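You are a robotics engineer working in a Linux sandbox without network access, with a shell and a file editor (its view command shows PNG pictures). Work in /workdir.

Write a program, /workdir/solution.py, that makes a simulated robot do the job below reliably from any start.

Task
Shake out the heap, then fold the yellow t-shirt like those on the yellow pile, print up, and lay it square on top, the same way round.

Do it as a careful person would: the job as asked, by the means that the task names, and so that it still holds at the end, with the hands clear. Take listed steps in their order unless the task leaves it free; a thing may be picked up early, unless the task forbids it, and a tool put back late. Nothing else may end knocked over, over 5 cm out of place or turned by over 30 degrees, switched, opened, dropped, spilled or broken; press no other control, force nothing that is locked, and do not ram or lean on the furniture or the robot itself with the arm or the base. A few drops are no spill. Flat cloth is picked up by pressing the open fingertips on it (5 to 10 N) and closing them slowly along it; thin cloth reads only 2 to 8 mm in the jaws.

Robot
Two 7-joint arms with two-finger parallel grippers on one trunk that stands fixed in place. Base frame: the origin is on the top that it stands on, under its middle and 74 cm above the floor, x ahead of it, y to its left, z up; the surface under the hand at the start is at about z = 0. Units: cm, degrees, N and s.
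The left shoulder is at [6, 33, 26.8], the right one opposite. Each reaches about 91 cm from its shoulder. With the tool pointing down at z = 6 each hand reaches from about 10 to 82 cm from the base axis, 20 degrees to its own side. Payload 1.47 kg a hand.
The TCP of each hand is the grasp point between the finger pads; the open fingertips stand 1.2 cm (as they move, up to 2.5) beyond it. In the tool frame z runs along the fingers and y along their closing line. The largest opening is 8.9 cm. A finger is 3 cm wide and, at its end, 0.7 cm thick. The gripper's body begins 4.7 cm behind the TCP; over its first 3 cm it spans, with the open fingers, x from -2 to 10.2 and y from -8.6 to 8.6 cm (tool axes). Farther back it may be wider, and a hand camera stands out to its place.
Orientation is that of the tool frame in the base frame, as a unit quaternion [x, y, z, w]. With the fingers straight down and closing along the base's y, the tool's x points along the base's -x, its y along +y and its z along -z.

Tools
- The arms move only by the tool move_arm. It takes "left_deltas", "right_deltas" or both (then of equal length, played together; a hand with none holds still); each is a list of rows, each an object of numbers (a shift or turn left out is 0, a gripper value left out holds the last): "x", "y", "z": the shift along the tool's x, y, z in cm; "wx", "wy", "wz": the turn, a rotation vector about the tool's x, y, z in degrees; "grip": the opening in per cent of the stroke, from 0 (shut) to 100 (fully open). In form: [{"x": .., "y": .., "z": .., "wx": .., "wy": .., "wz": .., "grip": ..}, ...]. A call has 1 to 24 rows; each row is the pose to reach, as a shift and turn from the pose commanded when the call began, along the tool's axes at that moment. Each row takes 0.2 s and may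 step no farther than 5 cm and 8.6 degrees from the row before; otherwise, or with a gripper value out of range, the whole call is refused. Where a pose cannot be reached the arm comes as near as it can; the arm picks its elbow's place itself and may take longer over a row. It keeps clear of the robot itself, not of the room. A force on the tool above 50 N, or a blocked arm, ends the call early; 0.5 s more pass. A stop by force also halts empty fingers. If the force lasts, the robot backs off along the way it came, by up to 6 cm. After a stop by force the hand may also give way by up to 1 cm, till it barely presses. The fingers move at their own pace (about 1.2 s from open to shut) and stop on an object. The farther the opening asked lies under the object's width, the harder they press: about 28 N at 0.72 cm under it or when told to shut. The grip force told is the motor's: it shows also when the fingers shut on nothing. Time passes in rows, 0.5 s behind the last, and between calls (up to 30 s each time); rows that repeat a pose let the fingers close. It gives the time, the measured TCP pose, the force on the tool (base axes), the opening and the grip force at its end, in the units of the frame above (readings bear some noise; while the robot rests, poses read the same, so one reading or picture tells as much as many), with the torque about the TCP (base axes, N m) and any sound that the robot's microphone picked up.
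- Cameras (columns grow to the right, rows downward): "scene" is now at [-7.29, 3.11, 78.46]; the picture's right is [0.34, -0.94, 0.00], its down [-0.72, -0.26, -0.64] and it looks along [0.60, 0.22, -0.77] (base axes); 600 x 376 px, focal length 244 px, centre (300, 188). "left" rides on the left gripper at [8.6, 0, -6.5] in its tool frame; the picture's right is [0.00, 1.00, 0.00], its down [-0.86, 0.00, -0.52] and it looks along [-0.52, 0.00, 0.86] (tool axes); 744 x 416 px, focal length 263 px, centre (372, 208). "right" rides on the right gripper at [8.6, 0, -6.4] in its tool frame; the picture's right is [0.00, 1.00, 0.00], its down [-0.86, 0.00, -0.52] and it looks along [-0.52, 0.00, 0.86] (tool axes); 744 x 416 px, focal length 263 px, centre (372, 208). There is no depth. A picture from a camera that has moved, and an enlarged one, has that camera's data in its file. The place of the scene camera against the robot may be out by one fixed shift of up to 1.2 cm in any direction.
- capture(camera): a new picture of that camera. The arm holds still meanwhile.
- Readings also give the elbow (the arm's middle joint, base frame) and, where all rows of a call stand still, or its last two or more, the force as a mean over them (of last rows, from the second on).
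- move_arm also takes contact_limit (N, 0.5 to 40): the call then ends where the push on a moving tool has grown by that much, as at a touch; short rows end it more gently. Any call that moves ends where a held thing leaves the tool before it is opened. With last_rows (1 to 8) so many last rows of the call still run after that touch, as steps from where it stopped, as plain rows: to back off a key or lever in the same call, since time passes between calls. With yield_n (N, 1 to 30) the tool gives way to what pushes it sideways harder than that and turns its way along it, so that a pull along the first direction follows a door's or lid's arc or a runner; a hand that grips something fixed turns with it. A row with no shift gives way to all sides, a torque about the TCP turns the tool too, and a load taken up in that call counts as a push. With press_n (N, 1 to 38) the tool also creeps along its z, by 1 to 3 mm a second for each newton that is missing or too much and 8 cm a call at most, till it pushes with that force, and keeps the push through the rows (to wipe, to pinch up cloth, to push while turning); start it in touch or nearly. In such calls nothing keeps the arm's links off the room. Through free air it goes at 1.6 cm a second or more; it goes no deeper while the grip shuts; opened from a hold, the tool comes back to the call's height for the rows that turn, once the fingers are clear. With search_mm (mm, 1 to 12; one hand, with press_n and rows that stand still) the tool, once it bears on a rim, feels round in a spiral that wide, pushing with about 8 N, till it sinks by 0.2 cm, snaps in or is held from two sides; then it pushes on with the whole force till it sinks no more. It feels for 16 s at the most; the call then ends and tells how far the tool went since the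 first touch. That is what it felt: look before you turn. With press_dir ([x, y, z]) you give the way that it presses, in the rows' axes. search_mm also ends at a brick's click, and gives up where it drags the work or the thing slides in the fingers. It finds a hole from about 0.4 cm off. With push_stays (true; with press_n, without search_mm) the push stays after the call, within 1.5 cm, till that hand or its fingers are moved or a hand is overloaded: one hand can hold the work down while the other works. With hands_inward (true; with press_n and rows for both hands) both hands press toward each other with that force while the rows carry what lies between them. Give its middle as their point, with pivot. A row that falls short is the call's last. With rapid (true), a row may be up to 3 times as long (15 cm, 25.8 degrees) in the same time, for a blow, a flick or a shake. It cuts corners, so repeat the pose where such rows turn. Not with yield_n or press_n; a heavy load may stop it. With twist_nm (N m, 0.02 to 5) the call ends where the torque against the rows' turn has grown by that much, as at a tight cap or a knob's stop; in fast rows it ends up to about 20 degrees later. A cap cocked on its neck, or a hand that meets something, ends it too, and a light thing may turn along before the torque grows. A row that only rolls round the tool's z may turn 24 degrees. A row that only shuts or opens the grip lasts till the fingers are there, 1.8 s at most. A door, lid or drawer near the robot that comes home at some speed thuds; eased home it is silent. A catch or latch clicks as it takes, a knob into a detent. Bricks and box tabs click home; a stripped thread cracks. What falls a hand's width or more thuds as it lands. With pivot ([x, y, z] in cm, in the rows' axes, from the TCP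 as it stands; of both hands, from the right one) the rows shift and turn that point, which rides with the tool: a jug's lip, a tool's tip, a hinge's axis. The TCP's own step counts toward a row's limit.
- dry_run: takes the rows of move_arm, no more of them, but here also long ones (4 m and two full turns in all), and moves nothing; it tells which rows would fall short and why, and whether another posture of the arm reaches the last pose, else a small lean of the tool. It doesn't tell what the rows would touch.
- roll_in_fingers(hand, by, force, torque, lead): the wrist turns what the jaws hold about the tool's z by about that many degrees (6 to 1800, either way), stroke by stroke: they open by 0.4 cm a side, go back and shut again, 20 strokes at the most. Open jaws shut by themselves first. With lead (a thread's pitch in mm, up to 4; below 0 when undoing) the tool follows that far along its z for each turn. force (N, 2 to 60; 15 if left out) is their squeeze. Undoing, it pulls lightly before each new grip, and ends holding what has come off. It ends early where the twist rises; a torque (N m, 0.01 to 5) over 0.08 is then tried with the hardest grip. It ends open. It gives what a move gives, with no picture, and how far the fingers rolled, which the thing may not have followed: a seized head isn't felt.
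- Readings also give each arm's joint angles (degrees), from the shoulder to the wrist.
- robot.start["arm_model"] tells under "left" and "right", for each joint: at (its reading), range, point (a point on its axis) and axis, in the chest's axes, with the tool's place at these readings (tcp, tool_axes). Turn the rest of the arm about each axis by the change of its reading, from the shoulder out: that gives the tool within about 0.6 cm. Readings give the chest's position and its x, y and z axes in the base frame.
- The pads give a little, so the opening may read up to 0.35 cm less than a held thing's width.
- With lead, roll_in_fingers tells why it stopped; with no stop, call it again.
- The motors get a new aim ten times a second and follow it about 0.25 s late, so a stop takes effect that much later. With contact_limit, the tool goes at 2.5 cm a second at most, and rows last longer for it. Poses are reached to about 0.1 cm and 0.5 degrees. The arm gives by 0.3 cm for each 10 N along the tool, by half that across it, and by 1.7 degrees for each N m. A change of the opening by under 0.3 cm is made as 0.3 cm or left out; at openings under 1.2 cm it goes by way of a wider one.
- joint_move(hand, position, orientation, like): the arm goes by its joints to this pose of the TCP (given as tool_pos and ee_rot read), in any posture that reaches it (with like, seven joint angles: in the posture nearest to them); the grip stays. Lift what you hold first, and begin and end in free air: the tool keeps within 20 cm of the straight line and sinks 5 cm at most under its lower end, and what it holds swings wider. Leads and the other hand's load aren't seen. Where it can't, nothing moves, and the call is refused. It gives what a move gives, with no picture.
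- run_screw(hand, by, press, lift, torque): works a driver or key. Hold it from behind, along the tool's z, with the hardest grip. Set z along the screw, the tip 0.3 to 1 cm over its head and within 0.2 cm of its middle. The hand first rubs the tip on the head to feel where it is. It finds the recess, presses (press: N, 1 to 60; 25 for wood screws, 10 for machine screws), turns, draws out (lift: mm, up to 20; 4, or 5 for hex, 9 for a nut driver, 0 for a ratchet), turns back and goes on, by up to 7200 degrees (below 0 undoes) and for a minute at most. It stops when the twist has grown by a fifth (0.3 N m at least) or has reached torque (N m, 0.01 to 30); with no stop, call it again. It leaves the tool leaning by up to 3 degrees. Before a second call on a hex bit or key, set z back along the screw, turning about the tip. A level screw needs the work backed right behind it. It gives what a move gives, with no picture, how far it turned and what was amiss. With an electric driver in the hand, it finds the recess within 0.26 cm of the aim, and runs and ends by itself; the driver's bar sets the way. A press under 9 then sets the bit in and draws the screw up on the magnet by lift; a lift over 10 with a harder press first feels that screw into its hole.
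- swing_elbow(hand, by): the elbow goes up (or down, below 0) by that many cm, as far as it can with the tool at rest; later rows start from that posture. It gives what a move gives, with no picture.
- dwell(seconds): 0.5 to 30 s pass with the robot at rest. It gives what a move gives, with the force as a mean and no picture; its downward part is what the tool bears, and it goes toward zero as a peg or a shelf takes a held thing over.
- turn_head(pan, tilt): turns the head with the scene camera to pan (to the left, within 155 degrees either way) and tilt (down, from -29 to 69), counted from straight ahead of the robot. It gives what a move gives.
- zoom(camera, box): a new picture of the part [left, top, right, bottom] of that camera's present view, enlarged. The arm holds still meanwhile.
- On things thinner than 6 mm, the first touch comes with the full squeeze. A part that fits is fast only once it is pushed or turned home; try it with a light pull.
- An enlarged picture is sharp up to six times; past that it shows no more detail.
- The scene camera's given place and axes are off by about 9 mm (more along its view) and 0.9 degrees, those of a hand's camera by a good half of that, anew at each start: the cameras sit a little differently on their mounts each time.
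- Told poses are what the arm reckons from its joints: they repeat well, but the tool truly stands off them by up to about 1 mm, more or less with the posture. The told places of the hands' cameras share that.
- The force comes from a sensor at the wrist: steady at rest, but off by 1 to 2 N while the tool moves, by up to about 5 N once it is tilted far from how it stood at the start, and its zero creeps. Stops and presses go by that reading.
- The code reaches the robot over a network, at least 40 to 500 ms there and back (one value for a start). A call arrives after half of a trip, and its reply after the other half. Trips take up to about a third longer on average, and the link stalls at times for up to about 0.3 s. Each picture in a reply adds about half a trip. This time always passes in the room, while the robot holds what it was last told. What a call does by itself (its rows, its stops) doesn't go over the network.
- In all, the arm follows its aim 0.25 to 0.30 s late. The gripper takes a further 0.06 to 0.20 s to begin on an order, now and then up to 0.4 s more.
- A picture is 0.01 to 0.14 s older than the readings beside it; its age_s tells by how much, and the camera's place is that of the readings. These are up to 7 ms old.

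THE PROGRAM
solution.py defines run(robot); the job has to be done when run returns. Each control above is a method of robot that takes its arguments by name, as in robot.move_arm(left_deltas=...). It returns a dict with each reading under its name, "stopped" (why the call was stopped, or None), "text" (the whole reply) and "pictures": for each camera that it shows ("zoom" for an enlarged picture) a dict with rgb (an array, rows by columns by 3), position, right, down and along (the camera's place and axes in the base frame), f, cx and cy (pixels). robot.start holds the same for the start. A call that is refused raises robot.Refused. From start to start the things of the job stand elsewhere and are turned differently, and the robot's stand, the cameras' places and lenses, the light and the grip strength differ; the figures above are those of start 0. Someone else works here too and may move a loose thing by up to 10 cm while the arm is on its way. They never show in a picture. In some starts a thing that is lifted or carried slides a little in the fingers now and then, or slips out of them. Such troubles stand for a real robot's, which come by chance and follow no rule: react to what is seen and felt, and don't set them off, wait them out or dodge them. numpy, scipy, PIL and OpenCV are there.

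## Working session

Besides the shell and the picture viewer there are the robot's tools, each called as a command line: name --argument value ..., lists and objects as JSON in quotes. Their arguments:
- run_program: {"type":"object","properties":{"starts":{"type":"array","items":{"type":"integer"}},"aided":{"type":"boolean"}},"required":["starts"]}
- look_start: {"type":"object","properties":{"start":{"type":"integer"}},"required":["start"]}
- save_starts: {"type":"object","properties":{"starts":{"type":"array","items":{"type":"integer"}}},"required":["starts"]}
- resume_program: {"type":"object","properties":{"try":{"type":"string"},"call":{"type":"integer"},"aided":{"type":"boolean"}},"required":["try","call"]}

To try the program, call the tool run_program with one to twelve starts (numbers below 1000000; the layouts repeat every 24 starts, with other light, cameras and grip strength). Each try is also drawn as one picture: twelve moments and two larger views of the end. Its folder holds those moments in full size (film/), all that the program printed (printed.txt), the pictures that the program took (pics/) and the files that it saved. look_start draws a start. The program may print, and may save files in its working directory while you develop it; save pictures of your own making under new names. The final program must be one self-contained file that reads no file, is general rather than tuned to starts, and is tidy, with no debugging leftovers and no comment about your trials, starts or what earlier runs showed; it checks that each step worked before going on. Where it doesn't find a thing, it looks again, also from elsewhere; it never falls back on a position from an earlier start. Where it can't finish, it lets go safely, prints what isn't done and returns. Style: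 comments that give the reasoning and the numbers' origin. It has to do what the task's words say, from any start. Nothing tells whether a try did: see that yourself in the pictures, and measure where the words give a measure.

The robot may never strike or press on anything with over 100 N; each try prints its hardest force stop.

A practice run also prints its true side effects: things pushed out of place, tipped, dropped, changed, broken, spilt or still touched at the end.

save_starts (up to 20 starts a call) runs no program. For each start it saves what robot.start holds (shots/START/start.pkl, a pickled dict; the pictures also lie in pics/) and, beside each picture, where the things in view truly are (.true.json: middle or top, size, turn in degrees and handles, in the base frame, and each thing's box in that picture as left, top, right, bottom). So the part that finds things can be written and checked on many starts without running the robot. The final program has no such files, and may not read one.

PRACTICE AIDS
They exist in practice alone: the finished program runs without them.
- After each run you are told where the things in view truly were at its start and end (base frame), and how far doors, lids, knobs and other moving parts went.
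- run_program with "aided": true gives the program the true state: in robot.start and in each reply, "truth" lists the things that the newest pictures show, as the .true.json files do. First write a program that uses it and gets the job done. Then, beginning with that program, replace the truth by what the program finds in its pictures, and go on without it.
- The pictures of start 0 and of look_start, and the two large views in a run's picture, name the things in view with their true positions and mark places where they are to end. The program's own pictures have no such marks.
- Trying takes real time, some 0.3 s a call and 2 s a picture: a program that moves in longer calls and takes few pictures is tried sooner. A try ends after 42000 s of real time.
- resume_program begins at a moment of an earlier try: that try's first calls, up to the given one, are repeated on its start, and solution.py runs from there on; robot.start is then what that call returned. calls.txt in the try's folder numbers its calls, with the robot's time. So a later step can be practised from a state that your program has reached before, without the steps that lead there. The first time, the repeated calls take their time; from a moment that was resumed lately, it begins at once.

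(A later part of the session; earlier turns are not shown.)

```bash
cd /workdir; sed -n 1,330p src/d_job.py
```

```text
# ---------------------------------------------------------------------- the job

PILE_TOP = 4.1


class Style:
    route, flip, stand, hem_shakes, hem_opening = "hem", None, 36.0, 0, 45
    under, lifts, tuck_opening, pull, stretch, direct = True, (10.0, 14.5), 45, 1.0, 1.0, False
    opening, bite, anchored, roll, arch, spare = 45, 3.5, True, 0.0, 0.7, 0.8
    half_from_neck, half_opening = False, 45
    carry_opening, overhang, carry_anchored, carry_fold_end = 65, 1.5, True, False


PACKET_LENGTH = 22.7


def crease_x(y):
    return np.interp(y, (0, LENGTH), (8.2, 9.4))


def outline_after(sides):
    """The rim of the shirt with these sides folded in, without the sleeve of an open side."""
    x, y = PATTERN.outline[::5].T
    folded = np.isin(np.sign(x), sides)
    limit = np.where(folded, crease_x(y), 99)
    return np.c_[np.clip(x, -limit, limit), y][folded | (abs(x) < 11) | (y < 20)]


def tuck(frame, ends, way, lifts, floor):
    """Both hands' works for a fold between two points of the crease; way points to the flap."""
    half_jaw = Style.tuck_opening * STROKE / 2
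    tracks = []
    for end, lift in zip(ends, lifts):
        ahead, z = np.transpose([(0, 0), (-3, 4), (-lift - 2, lift), (2 - lift, lift - 2),
                                 (-1.5, floor + 1.4), (Style.pull, floor)])
        tracks.append(np.c_[end + (ahead[:, None] - half_jaw) * way, TIP + z])
    gap = tracks[1] - tracks[0]
    span = norm(gap[0]) * (1 + Style.stretch / 40 * vec(0, 1, 1, 1, 1, 0.5))
    spread = (span - norm(gap))[:, None] / 2 * unit(gap[0])
    return [(frame.world(track), heading(way @ frame.axes), 15) for track in (tracks[0] - spread, tracks[1] + spread)]


def side_tuck(frame, side, hem, shoulder):
    ends = [vec(side * crease_x(y), y) for y in (hem + 1.8, shoulder - 1.8)]
    return tuck(frame, ends, vec(side, 0), Style.lifts, 0.9)


def half_tuck(frame, sides, y):
    return tuck(frame, [vec(x + k * 2.0, y) for k, x in zip((1, -1), sides)], vec(0, -1), (y, y), 1.8)


def fold_work(frame, edge, target, opening, bite, roll, slack):
    """Takes a rim point over to a target, both given in a frame. The hand stays inside the half
    circle, so the cloth is never taut and what lies on the table is not dragged."""
    inward, crease = unit(target - edge), norm(target - edge) / 2
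    half_jaw = opening * STROKE / 2
    start = edge + inward * (bite if Style.anchored else bite - half_jaw)
    end = target - inward * (bite + Style.spare) * (1 if Style.anchored else 0.5)
    t = np.radians([0, 35, 70, 110, 145, 180])[:, None]
    rise = max(Style.arch * (crease - bite / 2), 3.0)
    points = frame.world(np.c_[start + (end - start) * (1 - np.cos(t)) / 2, TIP + rise * np.sin(t) + 1.0 * t / np.pi])
    way = inward @ frame.axes
    return points, heading(way), slack, -way * roll * vec(0, 0.1, 0.4, 0.7, 1, 1)[:, None]


def side_fold(frame, hem, sleeve, side):
    return [fold_work(frame, p, vec(2 * side * crease_x(p[1]) - p[0], p[1]), Style.opening, Style.bite, Style.roll, 15)
            for p in (hem + (0, 1.6), sleeve)]


def half_fold(frame, hem_sides, neck_sides, hem, neck):
    ends = [[vec(x + k * 2.2, y) for k, x in zip((1, -1), sides)] for sides, y in ((hem_sides, hem), (neck_sides, neck))]
    if Style.half_from_neck:
        ends = [[p - (0, 1.5) for p in ends[1]], [p + (0, 1.0) for p in ends[0]]]
    else:
        ends[1] = [p - (0, 0.7) for p in ends[1]]
    return [fold_work(frame, a, b, Style.half_opening, Style.half_opening * STROKE - 0.5, 0.0, 30) for a, b in zip(*ends)]


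def all_folds(frame):
    sides = vec(-1, 1) * crease_x(LENGTH / 2)
    if Style.under:
        return [side_tuck(frame, k, 0, 41.6) for k in (1, -1)] + [half_tuck(frame, sides, LENGTH - PACKET_LENGTH)]
    return [side_fold(frame, HEM_CORNER * (k, 1), SLEEVE_TIP * (k, 1), k) for k in (1, -1)] + [
        half_fold(frame, sides, sides, 0, LENGTH)]


def packet_of(shirt):
    if Style.half_from_neck:
        return Frame(shirt.world((0, LENGTH / 4)), shirt.angle + 180), LENGTH / 2, False
    return Frame(shirt.world((0, 3 * LENGTH / 4)), shirt.angle), LENGTH / 2, not Style.under


def stand_profile():
    h = Style.stand
    return np.array([(10, TIP + 9), (h - 1, TIP + h - 2.5), (h + 2, TIP + h - 3), (18, TIP + 17), (3, TIP + 2.2), (0, TIP + 0.8)])


def lay_profile(depth):
    """(ahead, z) from shaking to lying, for cloth that hangs `depth` cm from the fingertips.
    It touches down at a shallow slope, so the lowest edge trails instead of tucking under,
    and is drawn a little at the end to pull it smooth."""
    top = depth + TIP + 3
    return np.array([[depth / 2, top + 10], [depth + 3, top], [depth - 5, top - 7], [3, TIP + 2.2], [0, TIP + 0.8]])


SLEEVE_HOLD, HEM_HOLD = (43.0, 31.5), (26.5, LENGTH - 2.5)  # between the hands, and hanging from them


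class Layout:
    """Finds places on the table where the cloth has room and the hands can do their work."""

    CELL = 3

    def __init__(self, room, things):
        self.room = room
        self.grid = lattice(np.arange(-18, 85, self.CELL), np.arange(-60, 62, self.CELL))
        self.free = np.minimum(room.free(self.grid), norm(self.grid[..., None, :] - things).min(-1) - 4)
        self.reach = {}
        for hand, high in product(HANDS, (False, True)):
            rooms = []
            for turn in (-100, 0, 100) if high else (-120, -60, 0, 60, 120):
                poses = np.concatenate([at_height(self.grid, 46.0 if high else TIP),
                                        bearing(hand, self.grid)[..., None] + turn, 0 * self.grid], -1)
                rooms.append(room.clearance_at(hand, within_reach(hand, poses) if high else poses))
            self.reach[hand, high] = np.maximum(np.max(rooms, 0), -10)

    def value(self, layer, points):
        cells = np.moveaxis((points[..., :2] - self.grid[0, 0]) / self.CELL, -1, 0)
        return ndimage.map_coordinates(layer, cells, order=1, cval=-20)

    def places(self, cloth, tasks, angles, hands=HANDS):
        """For each angle the best frame and its room. cloth: local points that must lie on free
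        table; tasks: pairs of lists of local points, one list for each hand."""
        origins = lattice(np.arange(4, 70, 1.5), np.arange(-44, 46, 1.5)).reshape(-1, 2)
        found = []
        for angle in angles:
            turned = Frame((0, 0), angle)

            def reached(hand, points):
                return np.min([self.value(self.reach[hand, p[2] > 25], origins + p[:2]) for p in turned.world(points)], 0)

            rooms = [self.value(self.free, origins + p) for p in turned.world(cloth)]
            for first, second in tasks:
                rooms.append(np.max([np.minimum(reached(h, first), reached(OTHER[h], second)) for h in hands], 0))
            # Of places that are all roomy enough, the one with the most room all round is taken.
            rooms = np.array(rooms)
            best = np.argmax(np.minimum(rooms.min(0), ENOUGH + 2) + 0.1 * np.minimum(rooms, 12).mean(0))
            found.append((rooms[:, best].min(), Frame(origins[best], angle)))
        return found

    def flat_places(self):
        """Frames for the open shirt, with what each is worth to the folds that follow."""
        tasks = [[work[0][[0, 2, -1]] for work in fold] for fold in all_folds(Frame((0, 0), 90))]
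        if Style.route == "stand":
            span, depth = SLEEVE_HOLD
            tasks.append([[(k * span / 2, depth - y, z) for y, z in lay_profile(depth)[[1, -1]]] for k in (1, -1)])
            tasks.append([np.insert(stand_profile()[[2, -1]], 0, k * HEM_HOLD[0] / 2, 1) for k in (1, -1)])
        else:
            span, depth = HEM_HOLD
            tasks.append([np.insert(lay_profile(depth)[[1, -1]], 0, k * span / 2, 1) for k in (1, -1)])
        found = []
        for clear, frame in self.places(PATTERN.outline[::20], tasks, np.arange(-180, 180, 15)):
            if clear > -1:
                worths = [plan_pair(self.room, fold).worth for fold in all_folds(frame)]
                found.append((min(merit(clear), *worths) + 0.3 * np.mean(worths), frame))
        return found


class Job:
    def __init__(self, robot):
        self.room = find_room(list(robot.start["pictures"].values()))
        self.arms = Arms(robot, self.room)
        self.head, self.offsets = None, [np.zeros(2)]
        self.pile = self.layout = self.flat_places = None

    # ---- looking

    def picture(self, camera):
        return self.arms.call("capture", camera=camera)["pictures"][camera]

    def scene(self, pan, tilt):
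        if self.head != (pan, tilt):
            self.arms.call("turn_head", pan=pan, tilt=tilt)
            self.head = pan, tilt
        return self.picture("scene")

    def look_down(self, hand, centre, z, size):
        """The patch at a place, seen by a hand's camera from just high enough to show all of it:
        clear of the fingers the camera sees from 7 degrees one side of straight down to 42 the other."""
        height = z + size / 1.02
        views = np.array([pose(hand, centre + (0.39 * (height - z) - 8.6) * along(yaw), height - 6.5, yaw)
                          for yaw in np.arange(0, 360, 20)])
        views = np.r_[views, within_reach(hand, views)]
        worths = merit(self.room.clearance_at(hand, views)) - abs(views[:, 3] - bearing(hand, views)) / 200
        self.arms.travel({hand: views[np.argmax(worths)]})
        seen = patches(self.picture(hand), self.room, z)
        return min(seen, key=lambda patch: norm(patch.centre - centre) - patch.area / 30, default=None)

    @staticmethod
    def nearer_hand(point):
        return min(HANDS, key=lambda hand: norm(point - SHOULDER[hand][:2]))

    def measure_packet(self, centre, z, hand=None):
        """Looks at a folded shirt from above, again if it is not in the middle of the view."""
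        for _ in range(3):
            patch = self.look_down(hand or self.nearer_hand(centre), centre, z, 38)
            if patch is None:
                break
            if not patch.cut and norm(patch.centre - centre) < 4:
                return Packet(patch)
            centre = patch.centre
        raise Trouble("no folded shirt is seen there")

    def survey(self):
        """Finds the pile and what else lies on the table."""
        pictures = [self.picture(hand) for hand in HANDS] + [self.scene(pan, 58) for pan in (-115, -55, 0)]
        things = [other_things(picture, self.room) for picture in pictures]
        seen = [patch for picture in pictures for patch in patches(picture, self.room, PILE_TOP)]
        for patch in sorted(seen, key=lambda p: -p.box()[3] - min(len(p.printed()), 200) / 1000):
            try:
                pile = self.measure_packet(patch.centre, PILE_TOP)
            except Trouble:
                continue
            if pile.fill > 0.9:
                things += [pile.patch.points[::23], pile.patch.outline[::6], other_things(pile.patch.picture, self.room)]
                self.pile, self.layout = pile, Layout(self.room, np.concatenate(things))
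                self.flat_places = [(worth + 0.5 * self.stack_plan(*packet_of(frame))[0], frame)
                                    for worth, frame in self.layout.flat_places()]
                return
        raise Trouble("the yellow pile was not found")

    def trued(self, picture):
        """A picture of the head's camera, shifted by what the hands' cameras found it to be off."""
        offset = np.median(self.offsets, 0)
        return dict(picture, position=picture["position"] + np.r_[offset, 0], offset=offset)

    def look(self):
        """The loose shirt as the head sees it, enlarged."""
        for pan, tilt in ((0, 58), (40, 58), (-40, 58), (0, 40)):
            picture = self.trued(self.scene(pan, tilt))
            loose = [p for p in patches(picture, self.room, 0.5) if norm(p.centre - self.pile.origin) > 16]
            if loose and not loose[0].cut:
                pixels = project(picture, at_height(loose[0].outline, 0.5))
                box = np.r_[np.maximum(pixels.min(0) - 12, 0), np.minimum(pixels.max(0) + 12, picture["rgb"].shape[1::-1])]
                enlarged = self.arms.call("zoom", camera="scene", box=box.astype(int).tolist())["pictures"]["zoom"]
                return min(patches(self.trued(enlarged), self.room, 0.5) + loose[:1],
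                           key=lambda p: norm(p.centre - loose[0].centre) + 3 * (p is loose[0]))
        raise Trouble("the shirt is not in view")

    # ---- gripping

    def take(self, patch, paths, opening=AJAR, anchored=False, floor=0.0, near=9.0, alike=False):
        """Pinches at the start of each path. From just above, each hand's camera corrects the
        place; these corrections are returned. A hand that comes up empty tries farther in."""
        arms = self.arms
        draws = {h: anchored * unit(path[1, :2] - path[0, :2]) * opening * STROKE / 2 for h, path in paths.items()}
        starts = {hand: shifted(path[0], -draws[hand]) for hand, path in paths.items()}
        arms.travel({hand: raised(start, HOVER - TIP) for hand, start in starts.items()})
        shifts = {hand: self.correction(patch, hand, start[:2], near) for hand, start in starts.items()}
        if alike:
            shifts = dict.fromkeys(shifts, np.mean(list(shifts.values()), 0))
        empty = list(paths)
        for deeper in (0.0, 1.0, 2.0):
            arms.pinch({h: shifted(starts[h], shifts[h] + deeper * patch.inward(starts[h][:2], 5.0)[0]) for h in empty},
                       opening, floor, draws if anchored else None)
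            empty = [hand for hand in empty if not arms.holds(hand)]
            if not empty:
                return shifts
            arms.let_go(empty, opening)
        raise Trouble("the cloth would not be pinched")

    def correction(self, patch, hand, point, near):
        shift, agreement = realign(patch, self.picture(hand), point, near)
        if agreement < 0.85 or abs(shift).max() > 6:
            raise Trouble("the cloth is not where it was seen")
        if "offset" in patch.picture:
            self.offsets.append(patch.picture["offset"] + shift)
        return shift

    @staticmethod
    def rim_grip(patch, point):
        """Just inside the rim, closing across it: that takes the edge and little else."""
        point = patch.outline[np.argmin(norm(patch.outline - point))]
        inward = patch.inward(point, 3.5)[0]
        return point + 1.6 * inward, heading(inward)

    def shake(self, tops, times):
        beat = vec(-11, -11, 0, 0)
        self.arms.play({h: top + np.outer(np.tile(beat, times), vec(0, 0, 1, 0, 0, 0)) for h, top in tops.items()})

    # ---- opening the heap

    def trail_plan(self, patch, tip, hand):
        """A way to lift the shirt by one tip and draw it out toward that hand's own side."""
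        point, closing = self.rim_grip(patch, tip)
        idle = standing(elbow_up(OTHER[hand], self.arms.rest_pose(OTHER[hand])))
        task = [(0, 0, 12), (0, 50, 58)], [(0, 30, TIP), (0, 46, TIP)]
        cloth = list(product((-9, 0, 9), (10, 20, 30, 40, 52))) + [(0, 0)]
        plans = []
        for clear, frame in self.layout.places(cloth, [task], -90 * SIDE[hand] + vec(-20, -10, 0, 10, 20), [hand]):
            points = np.r_[at_height([point, point], vec(TIP, 16)), frame.world([(0, 36, 66), (0, 52, 57), (0, 0, 12)])]
            # The tool turns with the arm, as a twist does no harm to cloth hanging from one tip.
            turn = bearing(hand, points) - bearing(hand, point)
            plan = best_together({hand: ways_to_work(self.room, hand, points, closing + turn, 45), OTHER[hand]: idle})
            plans.append(Plan(plan.worth + merit(clear), plan.room, {hand: plan.paths[hand]}))
        return max(plans, key=lambda plan: plan.worth)

    def trail(self, paths):
        (hand, path), = paths.items()
        self.arms.follow({hand: path[1:3]}, 11, exact=8)
        self.shake({hand: path[2]}, 2)
        self.arms.follow({hand: path[3]}, 7, exact=8)
        self.arms.follow({hand: path[4]})
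        self.arms.check_hold([hand])

    def far_tip(self, hand):
        """What hung lowest from this hand now lies farthest from it."""
        patch = self.look()
        return patch, patch.farthest(lambda p: norm(p - self.arms.pose(hand)[:2]))

    def shake_out(self, heap):
        """Hung from any point, a shirt's lowest point is one of its corners, and hung from that,
        the corner across from it. Ends with the shirt laid down from these two."""
        arms, first = self.arms, self.nearer_hand(heap.centre)
        second = OTHER[first]
        if heap.area < 500:
            heap = self.look_down(first, heap.centre, 1.0, 34) or heap
```

```bash
cd /workdir; sed -n 330,640p src/d_job.py; cat src/z14.py src/y_log.py
```

```text
            heap = self.look_down(first, heap.centre, 1.0, 34) or heap
        tips = sorted(heap.tips(), key=lambda tip: heap.inward(tip, 6.0)[1])[:3]
        plan = max((self.trail_plan(heap, tip, first) for tip in tips), key=lambda plan: min(plan.room, 1.5))
        need(plan.room)
        self.take(heap, plan.paths)
        self.trail(plan.paths)

        patch, tip = self.far_tip(first)
        plan = self.trail_plan(patch, tip, second)
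        need(plan.room)
        arms.let_go([first])
        arms.park([first])
        self.take(patch, plan.paths)
        self.trail(plan.paths)

        patch, tip = self.far_tip(second)
        held = arms.pose(second)
        paths = self.spread_plan([self.rim_grip(patch, tip), (held[:2], held[3] - 90)], second)
        self.take(patch, {first: paths[first]})
        self.spread(paths, 2)

    @staticmethod
    def carry_works(grips, frame, sign, span, depth, slack):
        """Both hands' ways from their grips up to the shaking and down into a frame;
        sign tells on which side of the frame the first grip ends."""
        (a, _), (b, _) = grips
        turn = wrap(heading(sign * frame.axes[0]) - heading(a - b))
        profile = lay_profile(depth)
        middle = ((a + b) / 2 + frame.world((0, profile[0, 0]))) / 2
        works = []
        for k, (point, closing) in zip((1, -1), grips):
            halfway = middle + k * along(heading(a - b) + turn / 2) * norm(a - b) / 2
            points = np.r_[at_height([point, point, halfway], vec(TIP, 14, 0.7 * profile[0, 1])),
                           frame.world(np.insert(profile, 0, k * sign * span / 2, 1))]
            works.append((points, closing + turn * np.r_[0, 0, 0.5, np.ones(len(profile))], slack))
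        return works, turn

    def best_carry(self, candidates, holder=None):
        """candidates: (worth of the place, works, turn). Plans the likeliest few in full.
        holder is the hand that has the second grip already."""
        plans = []
        for place, works, turn in sorted(candidates, key=lambda c: abs(c[2]) / 60 - c[0])[:30]:
            if len(plans) >= 7 and max(plan.room for plan in plans) > 0:
                break
            if holder:
                holding = self.arms.pose(holder), self.arms.joints(holder)
                plan = best_together({OTHER[holder]: ways_to_work(self.room, OTHER[holder], *works[0]),
                                      holder: ways_to_work(self.room, holder, *works[1], holding=holding)})
            else:
                plan = plan_pair(self.room, works)
            plans.append(plan._replace(worth=place + plan.worth - abs(turn) / 90))
        plan = max(plans, key=lambda plan: (plan.room > TOO_TIGHT, plan.worth), default=Plan(0, -9, None))
        need(plan.room)
        return plan.paths

    def spread_plan(self, grips, holder=None, span=None, liking=0.0):
        span, depth = span or float(np.clip(norm(grips[0][0] - grips[1][0]) + 3, 30, 50)), 33.0
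        lay = [np.insert(lay_profile(depth)[[1, -1]], 0, k * span / 2, 1) for k in (1, -1)]
        regrip = [[(k * 14, depth - 5, TIP), (k * span / 2, 0, TIP)] for k in (1, -1)]
        rim = subdivide(np.array([(0, 0), (span / 2 + 2, 0), (span / 2, 14), (14, depth), (0, depth)]), 2)
        candidates = []
        for clear, frame in self.layout.places(np.r_[rim, rim * (-1, 1)], [lay, regrip], (-45, -30, -15, 0, 15, 30, 45, 150, 165, 180, 195, 210)):
            for sign in (1, -1):
                works, turn = self.carry_works(grips, frame, sign, span, depth, 60)
                if abs(turn) < 150 and clear > -1:
                    # Drawn toward the robot, the far end lies where it is best seen and reached.
                    candidates.append((merit(clear) - abs(wrap(frame.angle)) / 180 + liking * sign, works, turn))
        return self.best_carry(candidates, holder)

    def flat_plan(self, grips, ahead, turned, sign, span, depth):
        """A way to lay the shirt into one of the places for folding."""
        candidates = []
        for (worth, frame), way in product(self.flat_places, (1, -1)):
            works, turn = self.carry_works(grips, Frame(frame.world((0, ahead)), frame.angle + turned), way * sign, span, depth, 30)
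            if abs(turn) < 150:
                candidates.append((worth + 5 * way, works, turn))
        return self.best_carry(candidates)

    def spread(self, paths, shakes):
        """Lifts the shirt by both grips, draws it taut, shakes it and lays it down."""
        arms = self.arms
        outward = {hand: unit(paths[hand][3, :2] - paths[OTHER[hand]][3, :2]) for hand in HANDS}
        planned = norm(paths[LEFT][3, :2] - paths[RIGHT][3, :2])
        span = min(norm(arms.pose(LEFT)[:2] - arms.pose(RIGHT)[:2]), planned)

        def at_span(index):
            return {hand: shifted(paths[hand][index], outward[hand] * (span - planned) / 2) for hand in HANDS}

        arms.follow({hand: np.r_[paths[hand][1:3], [top]] for hand, top in at_span(3).items()}, 9)
        # The cloth gives about 1 cm a newton, and a pinch holds at least 5 N.
        while True:
            arms.check_hold(HANDS)
            pull = -np.mean([arms.reading(hand, "force")[:2] @ outward[hand] for hand in HANDS])
            if pull > 1.0 or span > planned + 6:
                break
            span += 2.5 if planned > 35 else 1.5
            arms.follow(at_span(3))
        span -= np.clip(pull - 0.8, 0, 2.5) * planned / 60
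        if shakes:
            self.shake(at_span(3), shakes)
        laying = arms.sidestep(at_span(slice(4, None)))
        arms.follow({hand: path[0] for hand, path in laying.items()}, 7)
        self.glance()
        arms.follow({hand: path[1:] for hand, path in laying.items()})
        arms.check_hold(HANDS)
        arms.let_go(HANDS)
        arms.park()

    def ready(self, patch, body):
        return strays(patch, body)[0] < 3.0 and all(plan_pair(self.room, fold).room > TOO_TIGHT for fold in all_folds(body))

    def hem_grips(self, patch, body):
        inset = Style.hem_opening * STROKE / 2 - 0.4
        grips = []
        for k in (1, -1):
            way = unit(vec(k, -1))
            corner = patch.rim_from(body, HEM_CORNER * (k, 1) - 6 * way, way)
            grips.append((body.world(corner - inset * way), heading(way @ body.axes)))
        return grips

    def by_hem(self, patch, body):
        paths = self.flat_plan(self.hem_grips(patch, body), 1.0, 0, -1 if Style.flip else 1, *HEM_HOLD)
        self.take(patch, paths, Style.hem_opening)
        self.spread(paths, Style.hem_shakes)

    def stand_up(self, patch, body):
        works = [(np.r_[[at_height(point, TIP)], body.world(np.insert(stand_profile(), 0, k * HEM_HOLD[0] / 2, 1))], closing, 30)
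                 for k, (point, closing) in zip((1, -1), self.hem_grips(patch, body))]
        plan = plan_pair(self.room, works)
        need(plan.room)
        shifts = self.take(patch, plan.paths, Style.hem_opening)
        self.arms.follow({hand: shifted(path[1:4], shifts[hand]) for hand, path in plan.paths.items()})
        self.glance()
        self.arms.follow({hand: shifted(path[4:], shifts[hand]) for hand, path in plan.paths.items()})
        self.arms.check_hold(HANDS)
        self.arms.let_go(HANDS)
        self.arms.park()

    def by_sleeves(self, patch, tips):
        grips = [self.rim_grip(patch, tip) for tip in tips]
        if Style.route == "stand":
            paths = self.flat_plan(grips, SLEEVE_HOLD[1], 180, 1, *SLEEVE_HOLD)
        else:
            paths = self.spread_plan(grips, span=SLEEVE_HOLD[0], liking=-1.5)
        self.take(patch, paths)
        self.spread(paths, 1)

    def by_diagonal(self, patch, corners):
        paths = self.spread_plan([self.rim_grip(patch, corner) for corner in corners])
        self.take(patch, paths)
        self.spread(paths, 2)

    def open_further(self, patch, body, done):
        """Lays the shirt down once more, from the best two corners that it shows; False if there are none."""
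        if body and Style.route == "stand" and done[-1] == "sleeves":
            done.append("stand")
            self.stand_up(patch, body)
            return True
        if body and done[-2:] != ["hem", "hem"]:
            done.append("hem")
            self.by_hem(patch, body)
            return True
        shirt = Shirt(patch)
        if shirt.misfit > 1.9:
            return False
        hems, tips = ([shirt.free_corner(point * (k, 1)) for k in (1, -1)] for point in (HEM_CORNER, SLEEVE_TIP))
        if all(tip is not None for tip in tips) and done[-2:] != ["sleeves", "sleeves"]:
            done.append("sleeves")
            self.by_sleeves(patch, tips)
            return True
        for corners in zip(hems, tips[::-1]):
            if all(corner is not None for corner in corners) and done[-1] != "diagonal":
                done.append("diagonal")
                self.by_diagonal(patch, corners)
                return True
        return False

    def lay_flat(self):
        """Looks and regrips until the shirt lies open where it can be folded."""
        done = []  # the holds since the last shaking out
        for _ in range(16):
            try:
                patch = self.look()
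                body = find_body(patch)
                if done and body and self.ready(patch, body):
                    return patch, body
                if not 0 < len(done) < 7 or not self.open_further(patch, body, done):
                    done = []
                    self.shake_out(patch)
                    done = ["heap"]
            except Trouble as trouble:
                self.recover(trouble)
        raise Trouble("the shirt would not lie flat")

    def recover(self, trouble):
        """Sets down whatever is held in the table's middle, and clears the view."""
        print("trying again:", trouble)
        arms = self.arms
        high = [hand for hand in HANDS if arms.holds(hand) and arms.pose(hand)[2] > 16]
        if high:
            arms.travel({hand: pose(hand, vec(30, 12 * SIDE[hand]), 10) for hand in high})
        low = [hand for hand in HANDS if arms.pose(hand)[2] < 16]
        if low:
            arms.let_go(low)
        arms.park()

    # ---- folding

    def fold_once(self, patch, works, opening, near=11.0):
        plan = plan_pair(self.room, works)
        need(plan.room)
        shifts = self.take(patch, plan.paths, opening, Style.anchored, 0.3, near, Style.under)
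        paths = {hand: shifted(path, shifts[hand]) for hand, path in plan.paths.items()}
        if Style.under:
            self.arms.follow({hand: path[1:3] for hand, path in paths.items()}, 4.0)
            self.glance()
        self.arms.follow({hand: path[3 if Style.under else 1:] for hand, path in paths.items()}, 3.0)
        self.glance()
        self.arms.check_hold(HANDS)
        self.arms.let_go(HANDS, 30 if Style.under else opening)
        self.arms.park()
        return self.look()

    def fold(self, patch, body):
        for sides in ((1,), (1, -1)):
            k = sides[-1]
            if Style.under:
                hem, shoulder = (patch.rim_from(body, vec(k * x, y), vec(0, way))[1] for x, y, way in ((8.2, 8, -1), (9.3, 34, 1)))
                patch = self.fold_once(patch, side_tuck(body, k, hem, shoulder), Style.tuck_opening)
            else:
                rim = body.local(patch.outline)
                rim = rim[rim[:, 1] > 27]
                tip = rim[np.argmax(k * rim[:, 0] + 0.1 * rim[:, 1])]
                hem = vec(patch.rim_from(body, vec(k * 8, 2.5), vec(k, 0))[0], 0)
                patch = self.fold_once(patch, side_fold(body, hem, tip, k), Style.opening)
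            body = patch.settle([body], outline_after(sides))
            self.note(patch, body)
        x, y = body.local(patch.outline).T
        hem, neck = np.median(y[(y < 8) & (abs(x) < 6)]), np.percentile(y[(y > 35) & (abs(x) < 8)], 90)

        def sides_at(y):
            return [patch.rim_from(body, vec(0, y), vec(k, 0))[0] for k in (-1, 1)]

        if Style.direct:
            return patch, body, neck
        if Style.under:
            return self.fold_once(patch, half_tuck(body, sides_at(neck - PACKET_LENGTH), neck - PACKET_LENGTH), Style.tuck_opening, 26.0), body, neck
        return self.fold_once(patch, half_fold(body, sides_at(5), sides_at(35), hem, neck), Style.half_opening), body, neck

    # ---- stacking

    def stack_plan(self, packet, length, turn_over=False, floor=0.0):
        """The hand, its way up from the packet's collar end, and its way down onto the pile."""
        pile, hand = self.pile, self.nearer_hand(self.pile.origin)
        if Style.carry_fold_end:
            pile, packet = (Frame(frame.origin, frame.angle + 180) for frame in (pile, packet))
        half_jaw = Style.carry_opening * STROKE / 2
        bite = half_jaw if Style.direct else 2 * half_jaw - 0.6
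        depth = length - bite
        carry = PILE_TOP + TIP + depth + 4
        grip = length / 2 - (bite if Style.carry_anchored else bite - half_jaw)
        lift = packet.world([(0, grip, TIP), (0, grip - 0.2 * depth, TIP + 0.5 * depth),
                             (0, grip - 0.6 * depth, TIP + 0.95 * depth), (0, grip - 0.8 * depth, carry - floor)]) + floor * UP
        end = length / 2 - bite + 0.5
        back, top = end - depth - Style.overhang, PILE_TOP + TIP
        lay = pile.world([(0, back - 2, carry), (0, back, top + depth), (0, back + 0.5 * depth, top + 0.7 * depth),
                          (0, end - 2.5, top + 3.3), (0, end, top + 1.0)])

        def best(points, yaws, leans):
            """For each yaw the worth, the room and the path with the best of the leans."""
            paths = np.array([[np.c_[points, np.tile(pose(hand, points.mean(0), 0, yaw, lean)[3:], (len(points), 1))]
                               for lean in options] for yaw, options in zip(yaws, leans)])
            paths[..., 1:, :] = within_reach(hand, paths[..., 1:, :])
            fine = subdivide(paths, 2)
            rooms = self.room.clearance(hand, fine, joints_along(hand, fine)).min(-1)
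            worths = merit(rooms) - (norm(np.array(leans)) / 14) ** 2
            return [(w.max(), r[w.argmax()], p[w.argmax()]) for w, r, p in zip(worths, rooms, paths)]

        turns = np.array([0, 10, -10, 20, -20, 30, -30] * 2)
        yaws = np.repeat((90, -90), 7) + turns
        ups = best(lift, packet.angle + yaws, [np.outer((0, 10, -10, 20, -20), along(packet.angle + yaw)) for yaw in yaws])
        downs = best(lay, pile.angle + yaws + 180 * turn_over, [np.outer((0, -6, 6, -12, -20), along(bearing(hand, lay[-1])))] * 14)
        return max(((min(up[0], down[0]) - abs(turn) / 15, min(up[1], down[1]), hand, up[2], down[2])
                    for up, down, turn in zip(ups, downs, turns)), key=lambda plan: plan[0])

    def stack(self, packet, turn_over=False, floor=0.0):
        arms = self.arms
        _, tight, hand, up, down = self.stack_plan(packet, packet.length, turn_over, floor)
        load = [(k * 5.5, d, 3.0) for k in (1, -1) for d in (8, 16)]
        need(tight)
        shift = self.take(packet.patch, {hand: up}, Style.carry_opening, Style.carry_anchored, floor + 0.9, 26.0 if Style.direct else 12.0)[hand]
        arms.follow({hand: shifted(up[1:], shift)}, 3.5)
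        arms.check_hold([hand])
        self.peek("lifted")
        arms.travel({hand: down[0]}, load)
        arms.check_hold([hand])
        self.peek("over")
        arms.follow({hand: down[1:]}, 2.5)
        self.peek("laid")
        arms.let_go([hand], Style.carry_opening)

    def peek(self, tag):
        pass

    def glance(self):
        pass

    def note(self, patch, body):
        pass
for n in ('survey', 'look', 'take', 'shake_out', 'trail', 'spread', 'fold_once', 'stack', 'recover', 'look_down', 'lay_flat', 'by_hem', 'by_sleeves', 'by_diagonal', 'stand_up'): traced(Job, n)
for n in ('flat_plan', 'spread_plan'): traced(Job, n, lambda r: [r[LEFT][[0, -1]], r[RIGHT][[0, -1]]])
traced(Job, 'measure_packet', lambda p: [p.origin, float(p.angle), p.width, p.length, round(p.fill, 3)])
_ready = Job.ready
def ready(self, patch, body):
    r = _ready(self, patch, body)
    log('   BODY', body.origin, float(body.angle), 'strays', np.array(strays(patch, body), float), 'print', len(patch.printed()), 'ready', r)
    return r
Job.ready = ready
_recover = Job.recover
def recover(self, trouble):
    T.fails = getattr(T, 'fails', 0) + 1; log('   RECOVER', trouble)
    if T.fails > 3: raise RuntimeError('too many troubles')
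    _recover(self, trouble)
Job.recover = recover
_further, _shake_out = Job.open_further, Job.shake_out
def open_further(self, *a):
    if self.arms.last['clock'] > 255: raise RuntimeError('too long')
    if a[2][-1] == 'hem': Style.flip = False
    return _further(self, *a)
def shake_out(self, *a):
    if self.arms.last['clock'] > 150: raise RuntimeError('too long')
    return _shake_out(self, *a)
Job.open_further, Job.shake_out = open_further, shake_out
def glance(self):
    if T.tag.startswith('shake_out'): return
    pic = self.scene(0, 58); c = project(pic, np.mean([self.arms.pose(h)[:3] for h in HANDS], 0) * (1, 1, 0.5))
    box = np.clip(np.r_[c - (160, 100), c + (160, 100)], 0, (600, 376, 600, 376)).astype(int)
    self.arms.call('zoom', camera='scene', box=box.tolist())
    if T.tag.startswith('fold'):
        for h in HANDS: self.picture(h)
Job.glance = glance
def note(self, patch, body):
    log('   SIDES', body.origin, float(body.angle), *[np.array([patch.rim_from(body, vec(0, y), vec(k, 0))[0] for y in (3, 12, 21, 30, 38)]) for k in (-1, 1)])
Job.note = note
VARIANTS = {  # layout: settings
    0:  dict(route='hem', flip=True, carry_fold_end=True),
    5:  dict(route='hem', flip=False, lifts=(8.0, 12.0), carry_fold_end=False),
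    13: dict(route='hem', flip=True, hem_shakes=1, hem_opening=30, tuck_opening=30, direct=True, carry_fold_end=True, carry_opening=45),
    18: dict(route='stand', stand=34.0, lifts=(13.0, 15.5), carry_fold_end=True, carry_opening=45),
    1:  dict(route='hem', flip=False, hem_shakes=1, hem_opening=30, pull=2.5, carry_fold_end=False, carry_opening=85),
    3:  dict(route='hem', flip=True, hem_opening=30, tuck_opening=30, stretch=2.0, carry_fold_end=True, carry_opening=85),
    12: dict(route='stand', stand=40.0, stretch=0.0, direct=True, carry_fold_end=True, carry_opening=65),
    15: dict(route='hem', flip=True, hem_shakes=1, pull=2.5, stretch=2.0, carry_fold_end=False, carry_opening=45),
    17: dict(under=False, route='stand', stand=38.0, hem_opening=30, opening=28, bite=2.1),
    22: dict(under=False, route='stand', stand=34.0, roll=35.0, half_from_neck=True, carry_fold_end=True),
    8:  dict(under=False, route='stand', stand=38.0, opening=28, bite=2.1, roll=35.0, half_from_neck=True),
    4:  dict(under=False, route='hem', flip=False, anchored=False, carry_fold_end=True),
}
def run(robot):
    s = layout_of(robot)
    for k, v in VARIANTS.get(s, {}).items(): setattr(Style, k, v)
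    log('layout', s, VARIANTS.get(s)); T.job = job = Job(robot); log('room', job.room.angle, job.room.low, job.room.high)
    try:
        job.arms.park(); job.survey(); log('pile truth', T.truth.get('folded yellow t-shirt'))
        log('places', [(round(float(w), 1), int(f.angle), f.world((0, 21)).round().tolist()) for w, f in job.flat_places])
        job.arms.park()
        patch, body = job.lay_flat(); log('FLAT', body.origin, float(body.angle)); print('flat at call', T.n)
        T.tag = 'folded'; patch, body, neck = job.fold(patch, body); print('folded at call', T.n)
        if Style.direct:
            packet = Frame(body.world((0, neck - PACKET_LENGTH / 2)), body.angle); packet.length, packet.patch = PACKET_LENGTH, patch
        else:
            near = job.look_down(RIGHT, patch.centre, 1.5, 38)
            middle, sides, angle, fill = near.box(); q = int(np.round((body.angle + 180 * Style.half_from_neck - angle) / 90))
            packet = Frame(middle, angle + 90 * q); packet.length, packet.width, packet.patch = sides[q % 2], sides[1 - q % 2], near
            log('PACKET', middle, float(packet.angle), packet.width, packet.length, round(fill, 3), shirt_truth()); print('packet', packet.width.round(1), packet.length.round(1), round(fill, 2))
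            packet.length = min(packet.length, 25)
        job.stack(packet, not Style.half_from_neck and not Style.under)
        T.tag = 'end'; near = job.look_down(RIGHT, job.pile.origin, 6, 38); job.peek('final'); log('END', shirt_truth(), T.truth.get('folded yellow t-shirt')); print('done')
        if job.arms.last['clock'] < 290 and near.box()[1].max() < 28:
            Style.direct, Style.carry_fold_end = False, not Style.carry_fold_end
            packet = Frame(near.box()[0], job.pile.angle); packet.length, packet.patch = PACKET_LENGTH, near
            job.stack(packet, False, PILE_TOP)
            T.tag = 'end2'; job.look_down(RIGHT, job.pile.origin, 6, 38); job.peek('final2'); log('END2', shirt_truth(), T.truth.get('folded yellow t-shirt'))
    except Exception as e:
        log(traceback.format_exc()); print('failed:', repr(e)[:100])
        try: T.tag = 'fail'; job.scene(0, 58)
        except Exception: pass
    log('NEEDS', min(T.needs), sorted(T.needs)[:6])


# ================================================================ trial harness (not part of the final program)
import pickle, time, traceback, json
HEAPS = [(51.2,29.5),(43.6,-3.6),(51.6,27.2),(43.6,5.2),(48.1,-4.7),(45.8,15.9),(46.5,0.1),(47.3,28.1),(47.4,11.3),(48.8,0.5),(46.3,-3.6),(52.1,34.9),
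         (44.3,8.7),(37.4,29.2),(47.9,12.3),(43.1,-6.6),(38.4,22.8),(41.3,20.7),(47.0,16.0),(45.9,18.8),(39.7,24.8),(44.4,-4.0),(47.5,19.0),(37.8,2.5)]
class T:
    truth = {}; n = 0; k = 0; t0 = time.time(); tag = ''; job = None
def log(*a):
    with open('log.txt', 'a') as f: print(*[np.round(x, 1).tolist() if isinstance(x, (np.ndarray, float, np.floating)) else x for x in a], file=f)
def note_truth(r):
    by = {}
    for t in r.get('truth') or []: by.setdefault(t['name'], []).append(t)
    T.truth.update(by); return by
def shirt_truth(): return T.truth['yellow t-shirt'][0]
_call = Arms.call
def call(self, control, **a):
    try: r = _call(self, control, **a)
    except Exception as e:
        log('REFUSED', control, repr(e)[:300]); raise
    T.n += 1; by = note_truth(r); L = self.last
    if control in ('capture', 'zoom'):
        name = a['camera'] if control == 'capture' else 'zoom'
        p = dict(r['pictures'][name]); T.k += 1
        p['jpg'] = cv2.imencode('.jpg', p.pop('rgb')[..., ::-1], [1, 96, cv2.IMWRITE_JPEG_SAMPLING_FACTOR, cv2.IMWRITE_JPEG_SAMPLING_FACTOR_444])[1].tobytes()
        p.update(truth=by, call=T.n, reading={k: v for k, v in L.items() if k not in ('pictures', 'text', 'truth', 'arm_model')})
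        pickle.dump(p, open(f'p{T.k:03d}_{T.tag}_{name}.pkl', 'wb'))
        t = by.get('yellow t-shirt')
        log(f'[{T.n}] pic {T.k} {name}', *( ['TRUE', t[0].get('own_corners'), t[0].get('neck'), str(t[0].get('lies_open')), t[0].get('top_z')] if t else []))
    elif control != 'dry_run':
        out = [f"[{T.n} t={L['clock']} r={time.time()-T.t0:.0f}] {control[:4]}", {k: (np.round(v).astype(int).tolist() if k == 'like' else v) for k, v in a.items() if 'deltas' not in k and k not in ('position', 'orientation', 'hand')} or '']
        for h in HANDS:
            if h + '_deltas' in a or a.get('hand') == h:
                p = self.pose(h); e = links(h, elbow_up(h, p))[0][3]
                out += [h[0].upper(), len(a.get(h + '_deltas', [])), p, 'w', L[h + '_gripper_width'], 'F', L[h + '_force'], 'el', int(norm(self.reading(h, 'elbow') - e)), 'c', float(self.room.clearance(h, p, self.joints(h))), 'j', np.round(self.reading(h, 'joint angles')).astype(int)]
        log(*out, 'STOPPED ' + str(r['stopped']) if r.get('stopped') else '')
    return r
Arms.call = call
def traced(cls, name, show=None):
    f = getattr(cls, name)
    def g(self, *a, **k):
        old, T.tag = T.tag, (name if name not in ('look', 'take', 'correction', 'look_down', 'measure_packet', 'far_tip', 'spread') else T.tag + '-' + name[:4]); log('>>', name); t = time.process_time()
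        try: r = f(self, *a, **k)
        except Trouble as e:
            log('<< TROUBLE', name, e); raise
        finally: T.tag = old
        if show: log('<<', name, *show(r), 'cpu', time.process_time() - t)
        return r
    setattr(cls, name, g)
def layout_of(robot):
    note_truth(robot.start)
    if 'yellow t-shirt' in T.truth: c = shirt_truth()['centre'][:2]
    else: c = None
    return None if c is None else int(np.argmin(norm(np.array(HEAPS) - c)))
_need = need
def need(c):
    if c < 2: log('   need', float(c))
    T.needs.append(round(float(c), 1)); _need(c)
T.needs = []
_realign = realign
def realign(patch, picture, point, near):
    r = _realign(patch, picture, point, near); log('   realign', point, r[0], round(float(r[1]), 3)); return r
def peek(self, tag):
    old, T.tag = T.tag, tag
    try:
        h = RIGHT; p = self.arms.pose(h)
        self.picture(h)
        pic = self.scene(float(np.clip(np.round(heading(p[:2]) / 20) * 20, -150, 150)) if tag != 'lifted' else 0, 58)
        c = project(pic, p[:3] - (0, 0, 0 if tag == 'laid' else 10))
        box = np.clip(np.r_[c - (110, 70), c + (110, 70)], 0, (600, 376, 600, 376)).astype(int)
        if box[2] - box[0] > 30 and box[3] - box[1] > 30: self.arms.call('zoom', camera='scene', box=box.tolist())
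    finally: T.tag = old
Job.peek = peek
```

```bash
cd /workdir; cat work/t19.py; cat work/view.py; cat work/t18.py; ls runs/014_start1 | head -100; python3 work/t19.py 14 '(fold|stack|lifted|over|laid|end|final).*_zoom|(folded|end2?)-look_right' 1
```

```text
"""pictures of one start from the first fold on; args: run start [regex]"""
exec(open('/workdir/work/view.py').read())
r=int(sys.argv[1]); ims=[];L=[]; pat=sys.argv[2]
for s in sys.argv[3:]:
    d=f'/workdir/runs/{r:03d}_start{s}'
    for f in sorted(glob.glob(d+'/p*.pkl')):
        if re.search(pat,os.path.basename(f)):
            p=load(f); ims.append(cv2.resize(bgr(p),(int(os.environ.get('W',480)),int(int(os.environ.get('W',480))*0.625)),interpolation=cv2.INTER_AREA)); L.append(f'{s}:{p["call"]} '+os.path.basename(f)[5:-4])
print(len(ims)); sheet(ims,'work/a.png',int(os.environ.get('N',4)),None,L)
import glob,pickle,re,sys,os
import numpy as np, cv2
sys.path.insert(0,'/workdir/work'); from sheet import *
exec(''.join(open('/workdir/src/'+f).read() for f in ('a_geo.py','b_see.py','b_see2.py','c_arm.py')))
def load(f):
    p=pickle.load(open(f,'rb'))
    if 'jpg' in p: p['rgb']=np.ascontiguousarray(cv2.imdecode(np.frombuffer(p['jpg'],np.uint8),1)[...,::-1])
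    p['file']=f; return p
def bgr(p,gain=None):
    im=np.ascontiguousarray(p['rgb'][...,::-1]); g=gain or min(2.0,135/np.median(im)); return cv2.convertScaleAbs(im,alpha=g)
def start_of(d): return int(re.search(r'start(\d+)',d).group(1))
def runs(r): return sorted(glob.glob(f'/workdir/runs/{r:03d}_*'),key=start_of)
def room_of(d):
    m=re.search(r'room (\S+) (\[.*?\]) (\[.*?\])',open(d+'/log.txt').read()); return Room(float(m.group(1)),eval(m.group(2)),eval(m.group(3)))
def dot(im,p,P,col=(0,0,255),r=3,z=0.3):
    P=np.array(P,float); P=P if len(P)==3 else np.r_[P,z]
    cv2.circle(im,tuple(project(p,P).astype(int)),r,col,-1)
def truth_dots(im,p):
    t=p['truth'].get('yellow t-shirt')
    if t:
        for i,c in enumerate(t[0]['own_corners']): dot(im,p,c,(0,0,255) if i<2 else (255,0,0))
        dot(im,p,t[0]['neck'],(0,255,0))
def presses(d):
    """(call, hand, pose, width, force, pose before, force before)"""
    L=[l for l in open(d+'/log.txt') if re.match(r'\[\d+ t=',l)]; out=[]
    pat=r'([LR]) \d+ (\[[^\]]*\]) w (\S+) F (\[[^\]]*\])'
    for a,b in zip(L,L[1:]):
        if 'press_n' in b:
            pre={m[0]:m for m in re.findall(pat,a)}; dt=float(re.search(r't=(\S+)',b).group(1))-float(re.search(r't=(\S+)',a).group(1))
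            for m in re.findall(pat,b):
                if m[0] in pre: out.append((int(b[1:b.index(' ')]),{'L':'left','R':'right'}[m[0]],np.array(eval(m[1])),float(m[2]),eval(m[3]),eval(pre[m[0]][1]),eval(pre[m[0]][3]),dt))
    return out
def plan_view(pa,sh=None,half=34,s=6,extra=()):
    cx,cy=pa.centre; im,_=topview(pa.picture,cx-half,cx+half,cy-half,cy+half,s,pa.z); im=cv2.convertScaleAbs(im,alpha=min(2.0,135/np.median(pa.picture['rgb'])))
    px=lambda P: np.stack([(cy+half-P[...,1])*s,(cx+half-P[...,0])*s],-1).astype(np.int32)
    if sh is not None: cv2.polylines(im,[px(sh.placed(PATTERN.outline))],True,(255,0,0),1)
    t=pa.picture.get('truth',{}); t=t.get('yellow t-shirt') if isinstance(t,dict) else None
    if t:
        for i,c in enumerate(t[0]['own_corners']+[t[0]['neck']]): cv2.circle(im,tuple(px(np.array(c[:2]))),3,[(0,0,255),(0,0,255),(255,0,255),(255,0,255),(0,255,0)][i],-1)
    for P in extra: cv2.circle(im,tuple(px(np.array(P[:2]))),5,(255,255,255),2)
    return im
"""states at each look in lay_flat (after holds), one row per start"""
exec(open('/workdir/work/view.py').read())
r=int(sys.argv[1]); ims=[];L=[]; only=list(map(int,sys.argv[2:])); N=6
for d in runs(r):
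    if only and start_of(d) not in only: continue
    log=open(d+'/log.txt').read(); room=room_of(d); n=0
    for m in re.finditer(r'>> look\n(?:.*\n){1,2}?\[\d+\] pic (\d+) zoom',log):
        f=glob.glob(d+f'/p{int(m.group(1)):03d}*')[0]
        if 'lay_flat-look' not in f: continue
        ops=re.findall(r'>> (shake_out|by_\w+|stand_up|recover)',log[:m.start()])
        if not ops: continue
        p=load(f); pa=patches(p,room,0.5)[0]
        nxt=re.match(r'(?:.*\n){0,12}?<< (?:flat|spread)_plan (\[\[.*?\]\]) (\[\[.*?\]\])',log[m.end():])
        ex=[eval(g)[0] for g in nxt.groups()] if nxt else []
        ims.append(plan_view(pa,None,32,5,ex)); L.append(f'{start_of(d)}:{p["call"]} {ops[-1]} {p["truth"]["yellow t-shirt"][0]["lies_open"]}'); n+=1
    while n%N: ims.append(np.zeros_like(ims[0])); L.append(''); n+=1
sheet(ims,'work/a.png',N,None,L)
calls.txt
film
film.png
log.txt
p001_survey_left.pkl
p002_survey_right.pkl
p003_survey_scene.pkl
p004_survey_scene.pkl
p005_survey_scene.pkl
p006_survey-meas-look_right.pkl
p007_lay_flat-look_scene.pkl
p008_lay_flat-look_zoom.pkl
p009_shake_out-look_right.pkl
p010_shake_out-take_right.pkl
p011_shake_out-look_scene.pkl
p012_shake_out-look_zoom.pkl
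p013_shake_out-take_left.pkl
p014_shake_out-look_scene.pkl
p015_shake_out-look_zoom.pkl
p016_shake_out-take_right.pkl
p017_lay_flat-look_scene.pkl
p018_lay_flat-look_zoom.pkl
p019_by_sleeves-take_left.pkl
p020_by_sleeves-take_right.pkl
p021_by_sleeves-spre_scene.pkl
p022_by_sleeves-spre_zoom.pkl
p023_lay_flat-look_scene.pkl
p024_lay_flat-look_zoom.pkl
p025_by_hem-take_left.pkl
p026_by_hem-take_right.pkl
p027_by_hem-spre_scene.pkl
p028_by_hem-spre_zoom.pkl
p029_lay_flat-look_scene.pkl
p030_lay_flat-look_zoom.pkl
p031_fold_once-take_left.pkl
p032_fold_once-take_right.pkl
p033_fold_once_scene.pkl
p034_fold_once_zoom.pkl
p035_fold_once_left.pkl
p036_fold_once_right.pkl
p037_fold_once_scene.pkl
p038_fold_once_zoom.pkl
p039_fold_once_left.pkl
p040_fold_once_right.pkl
p041_fold_once-look_scene.pkl
p042_fold_once-look_zoom.pkl
p043_fold_once-take_left.pkl
p044_fold_once-take_right.pkl
p045_fold_once_scene.pkl
p046_fold_once_zoom.pkl
p047_fold_once_left.pkl
p048_fold_once_right.pkl
p049_fold_once_scene.pkl
p050_fold_once_zoom.pkl
p051_fold_once_left.pkl
p052_fold_once_right.pkl
p053_fold_once-look_scene.pkl
p054_fold_once-look_zoom.pkl
p055_fold_once-take_left.pkl
p056_fold_once-take_right.pkl
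p057_fold_once_scene.pkl
p058_fold_once_zoom.pkl
p059_fold_once_left.pkl
p060_fold_once_right.pkl
p061_fold_once_scene.pkl
p062_fold_once_zoom.pkl
p063_fold_once_left.pkl
p064_fold_once_right.pkl
p065_fold_once-look_scene.pkl
p066_fold_once-look_zoom.pkl
p067_folded-look_right.pkl
p068_stack-take_right.pkl
p069_lifted_right.pkl
p070_lifted_scene.pkl
p071_lifted_zoom.pkl
p072_over_right.pkl
p073_over_scene.pkl
p074_over_zoom.pkl
p075_laid_right.pkl
p076_laid_scene.pkl
p077_laid_zoom.pkl
p078_end-look_right.pkl
p079_final_right.pkl
p080_final_scene.pkl
p081_final_zoom.pkl
pics
printed.txt
solution.py
15
```

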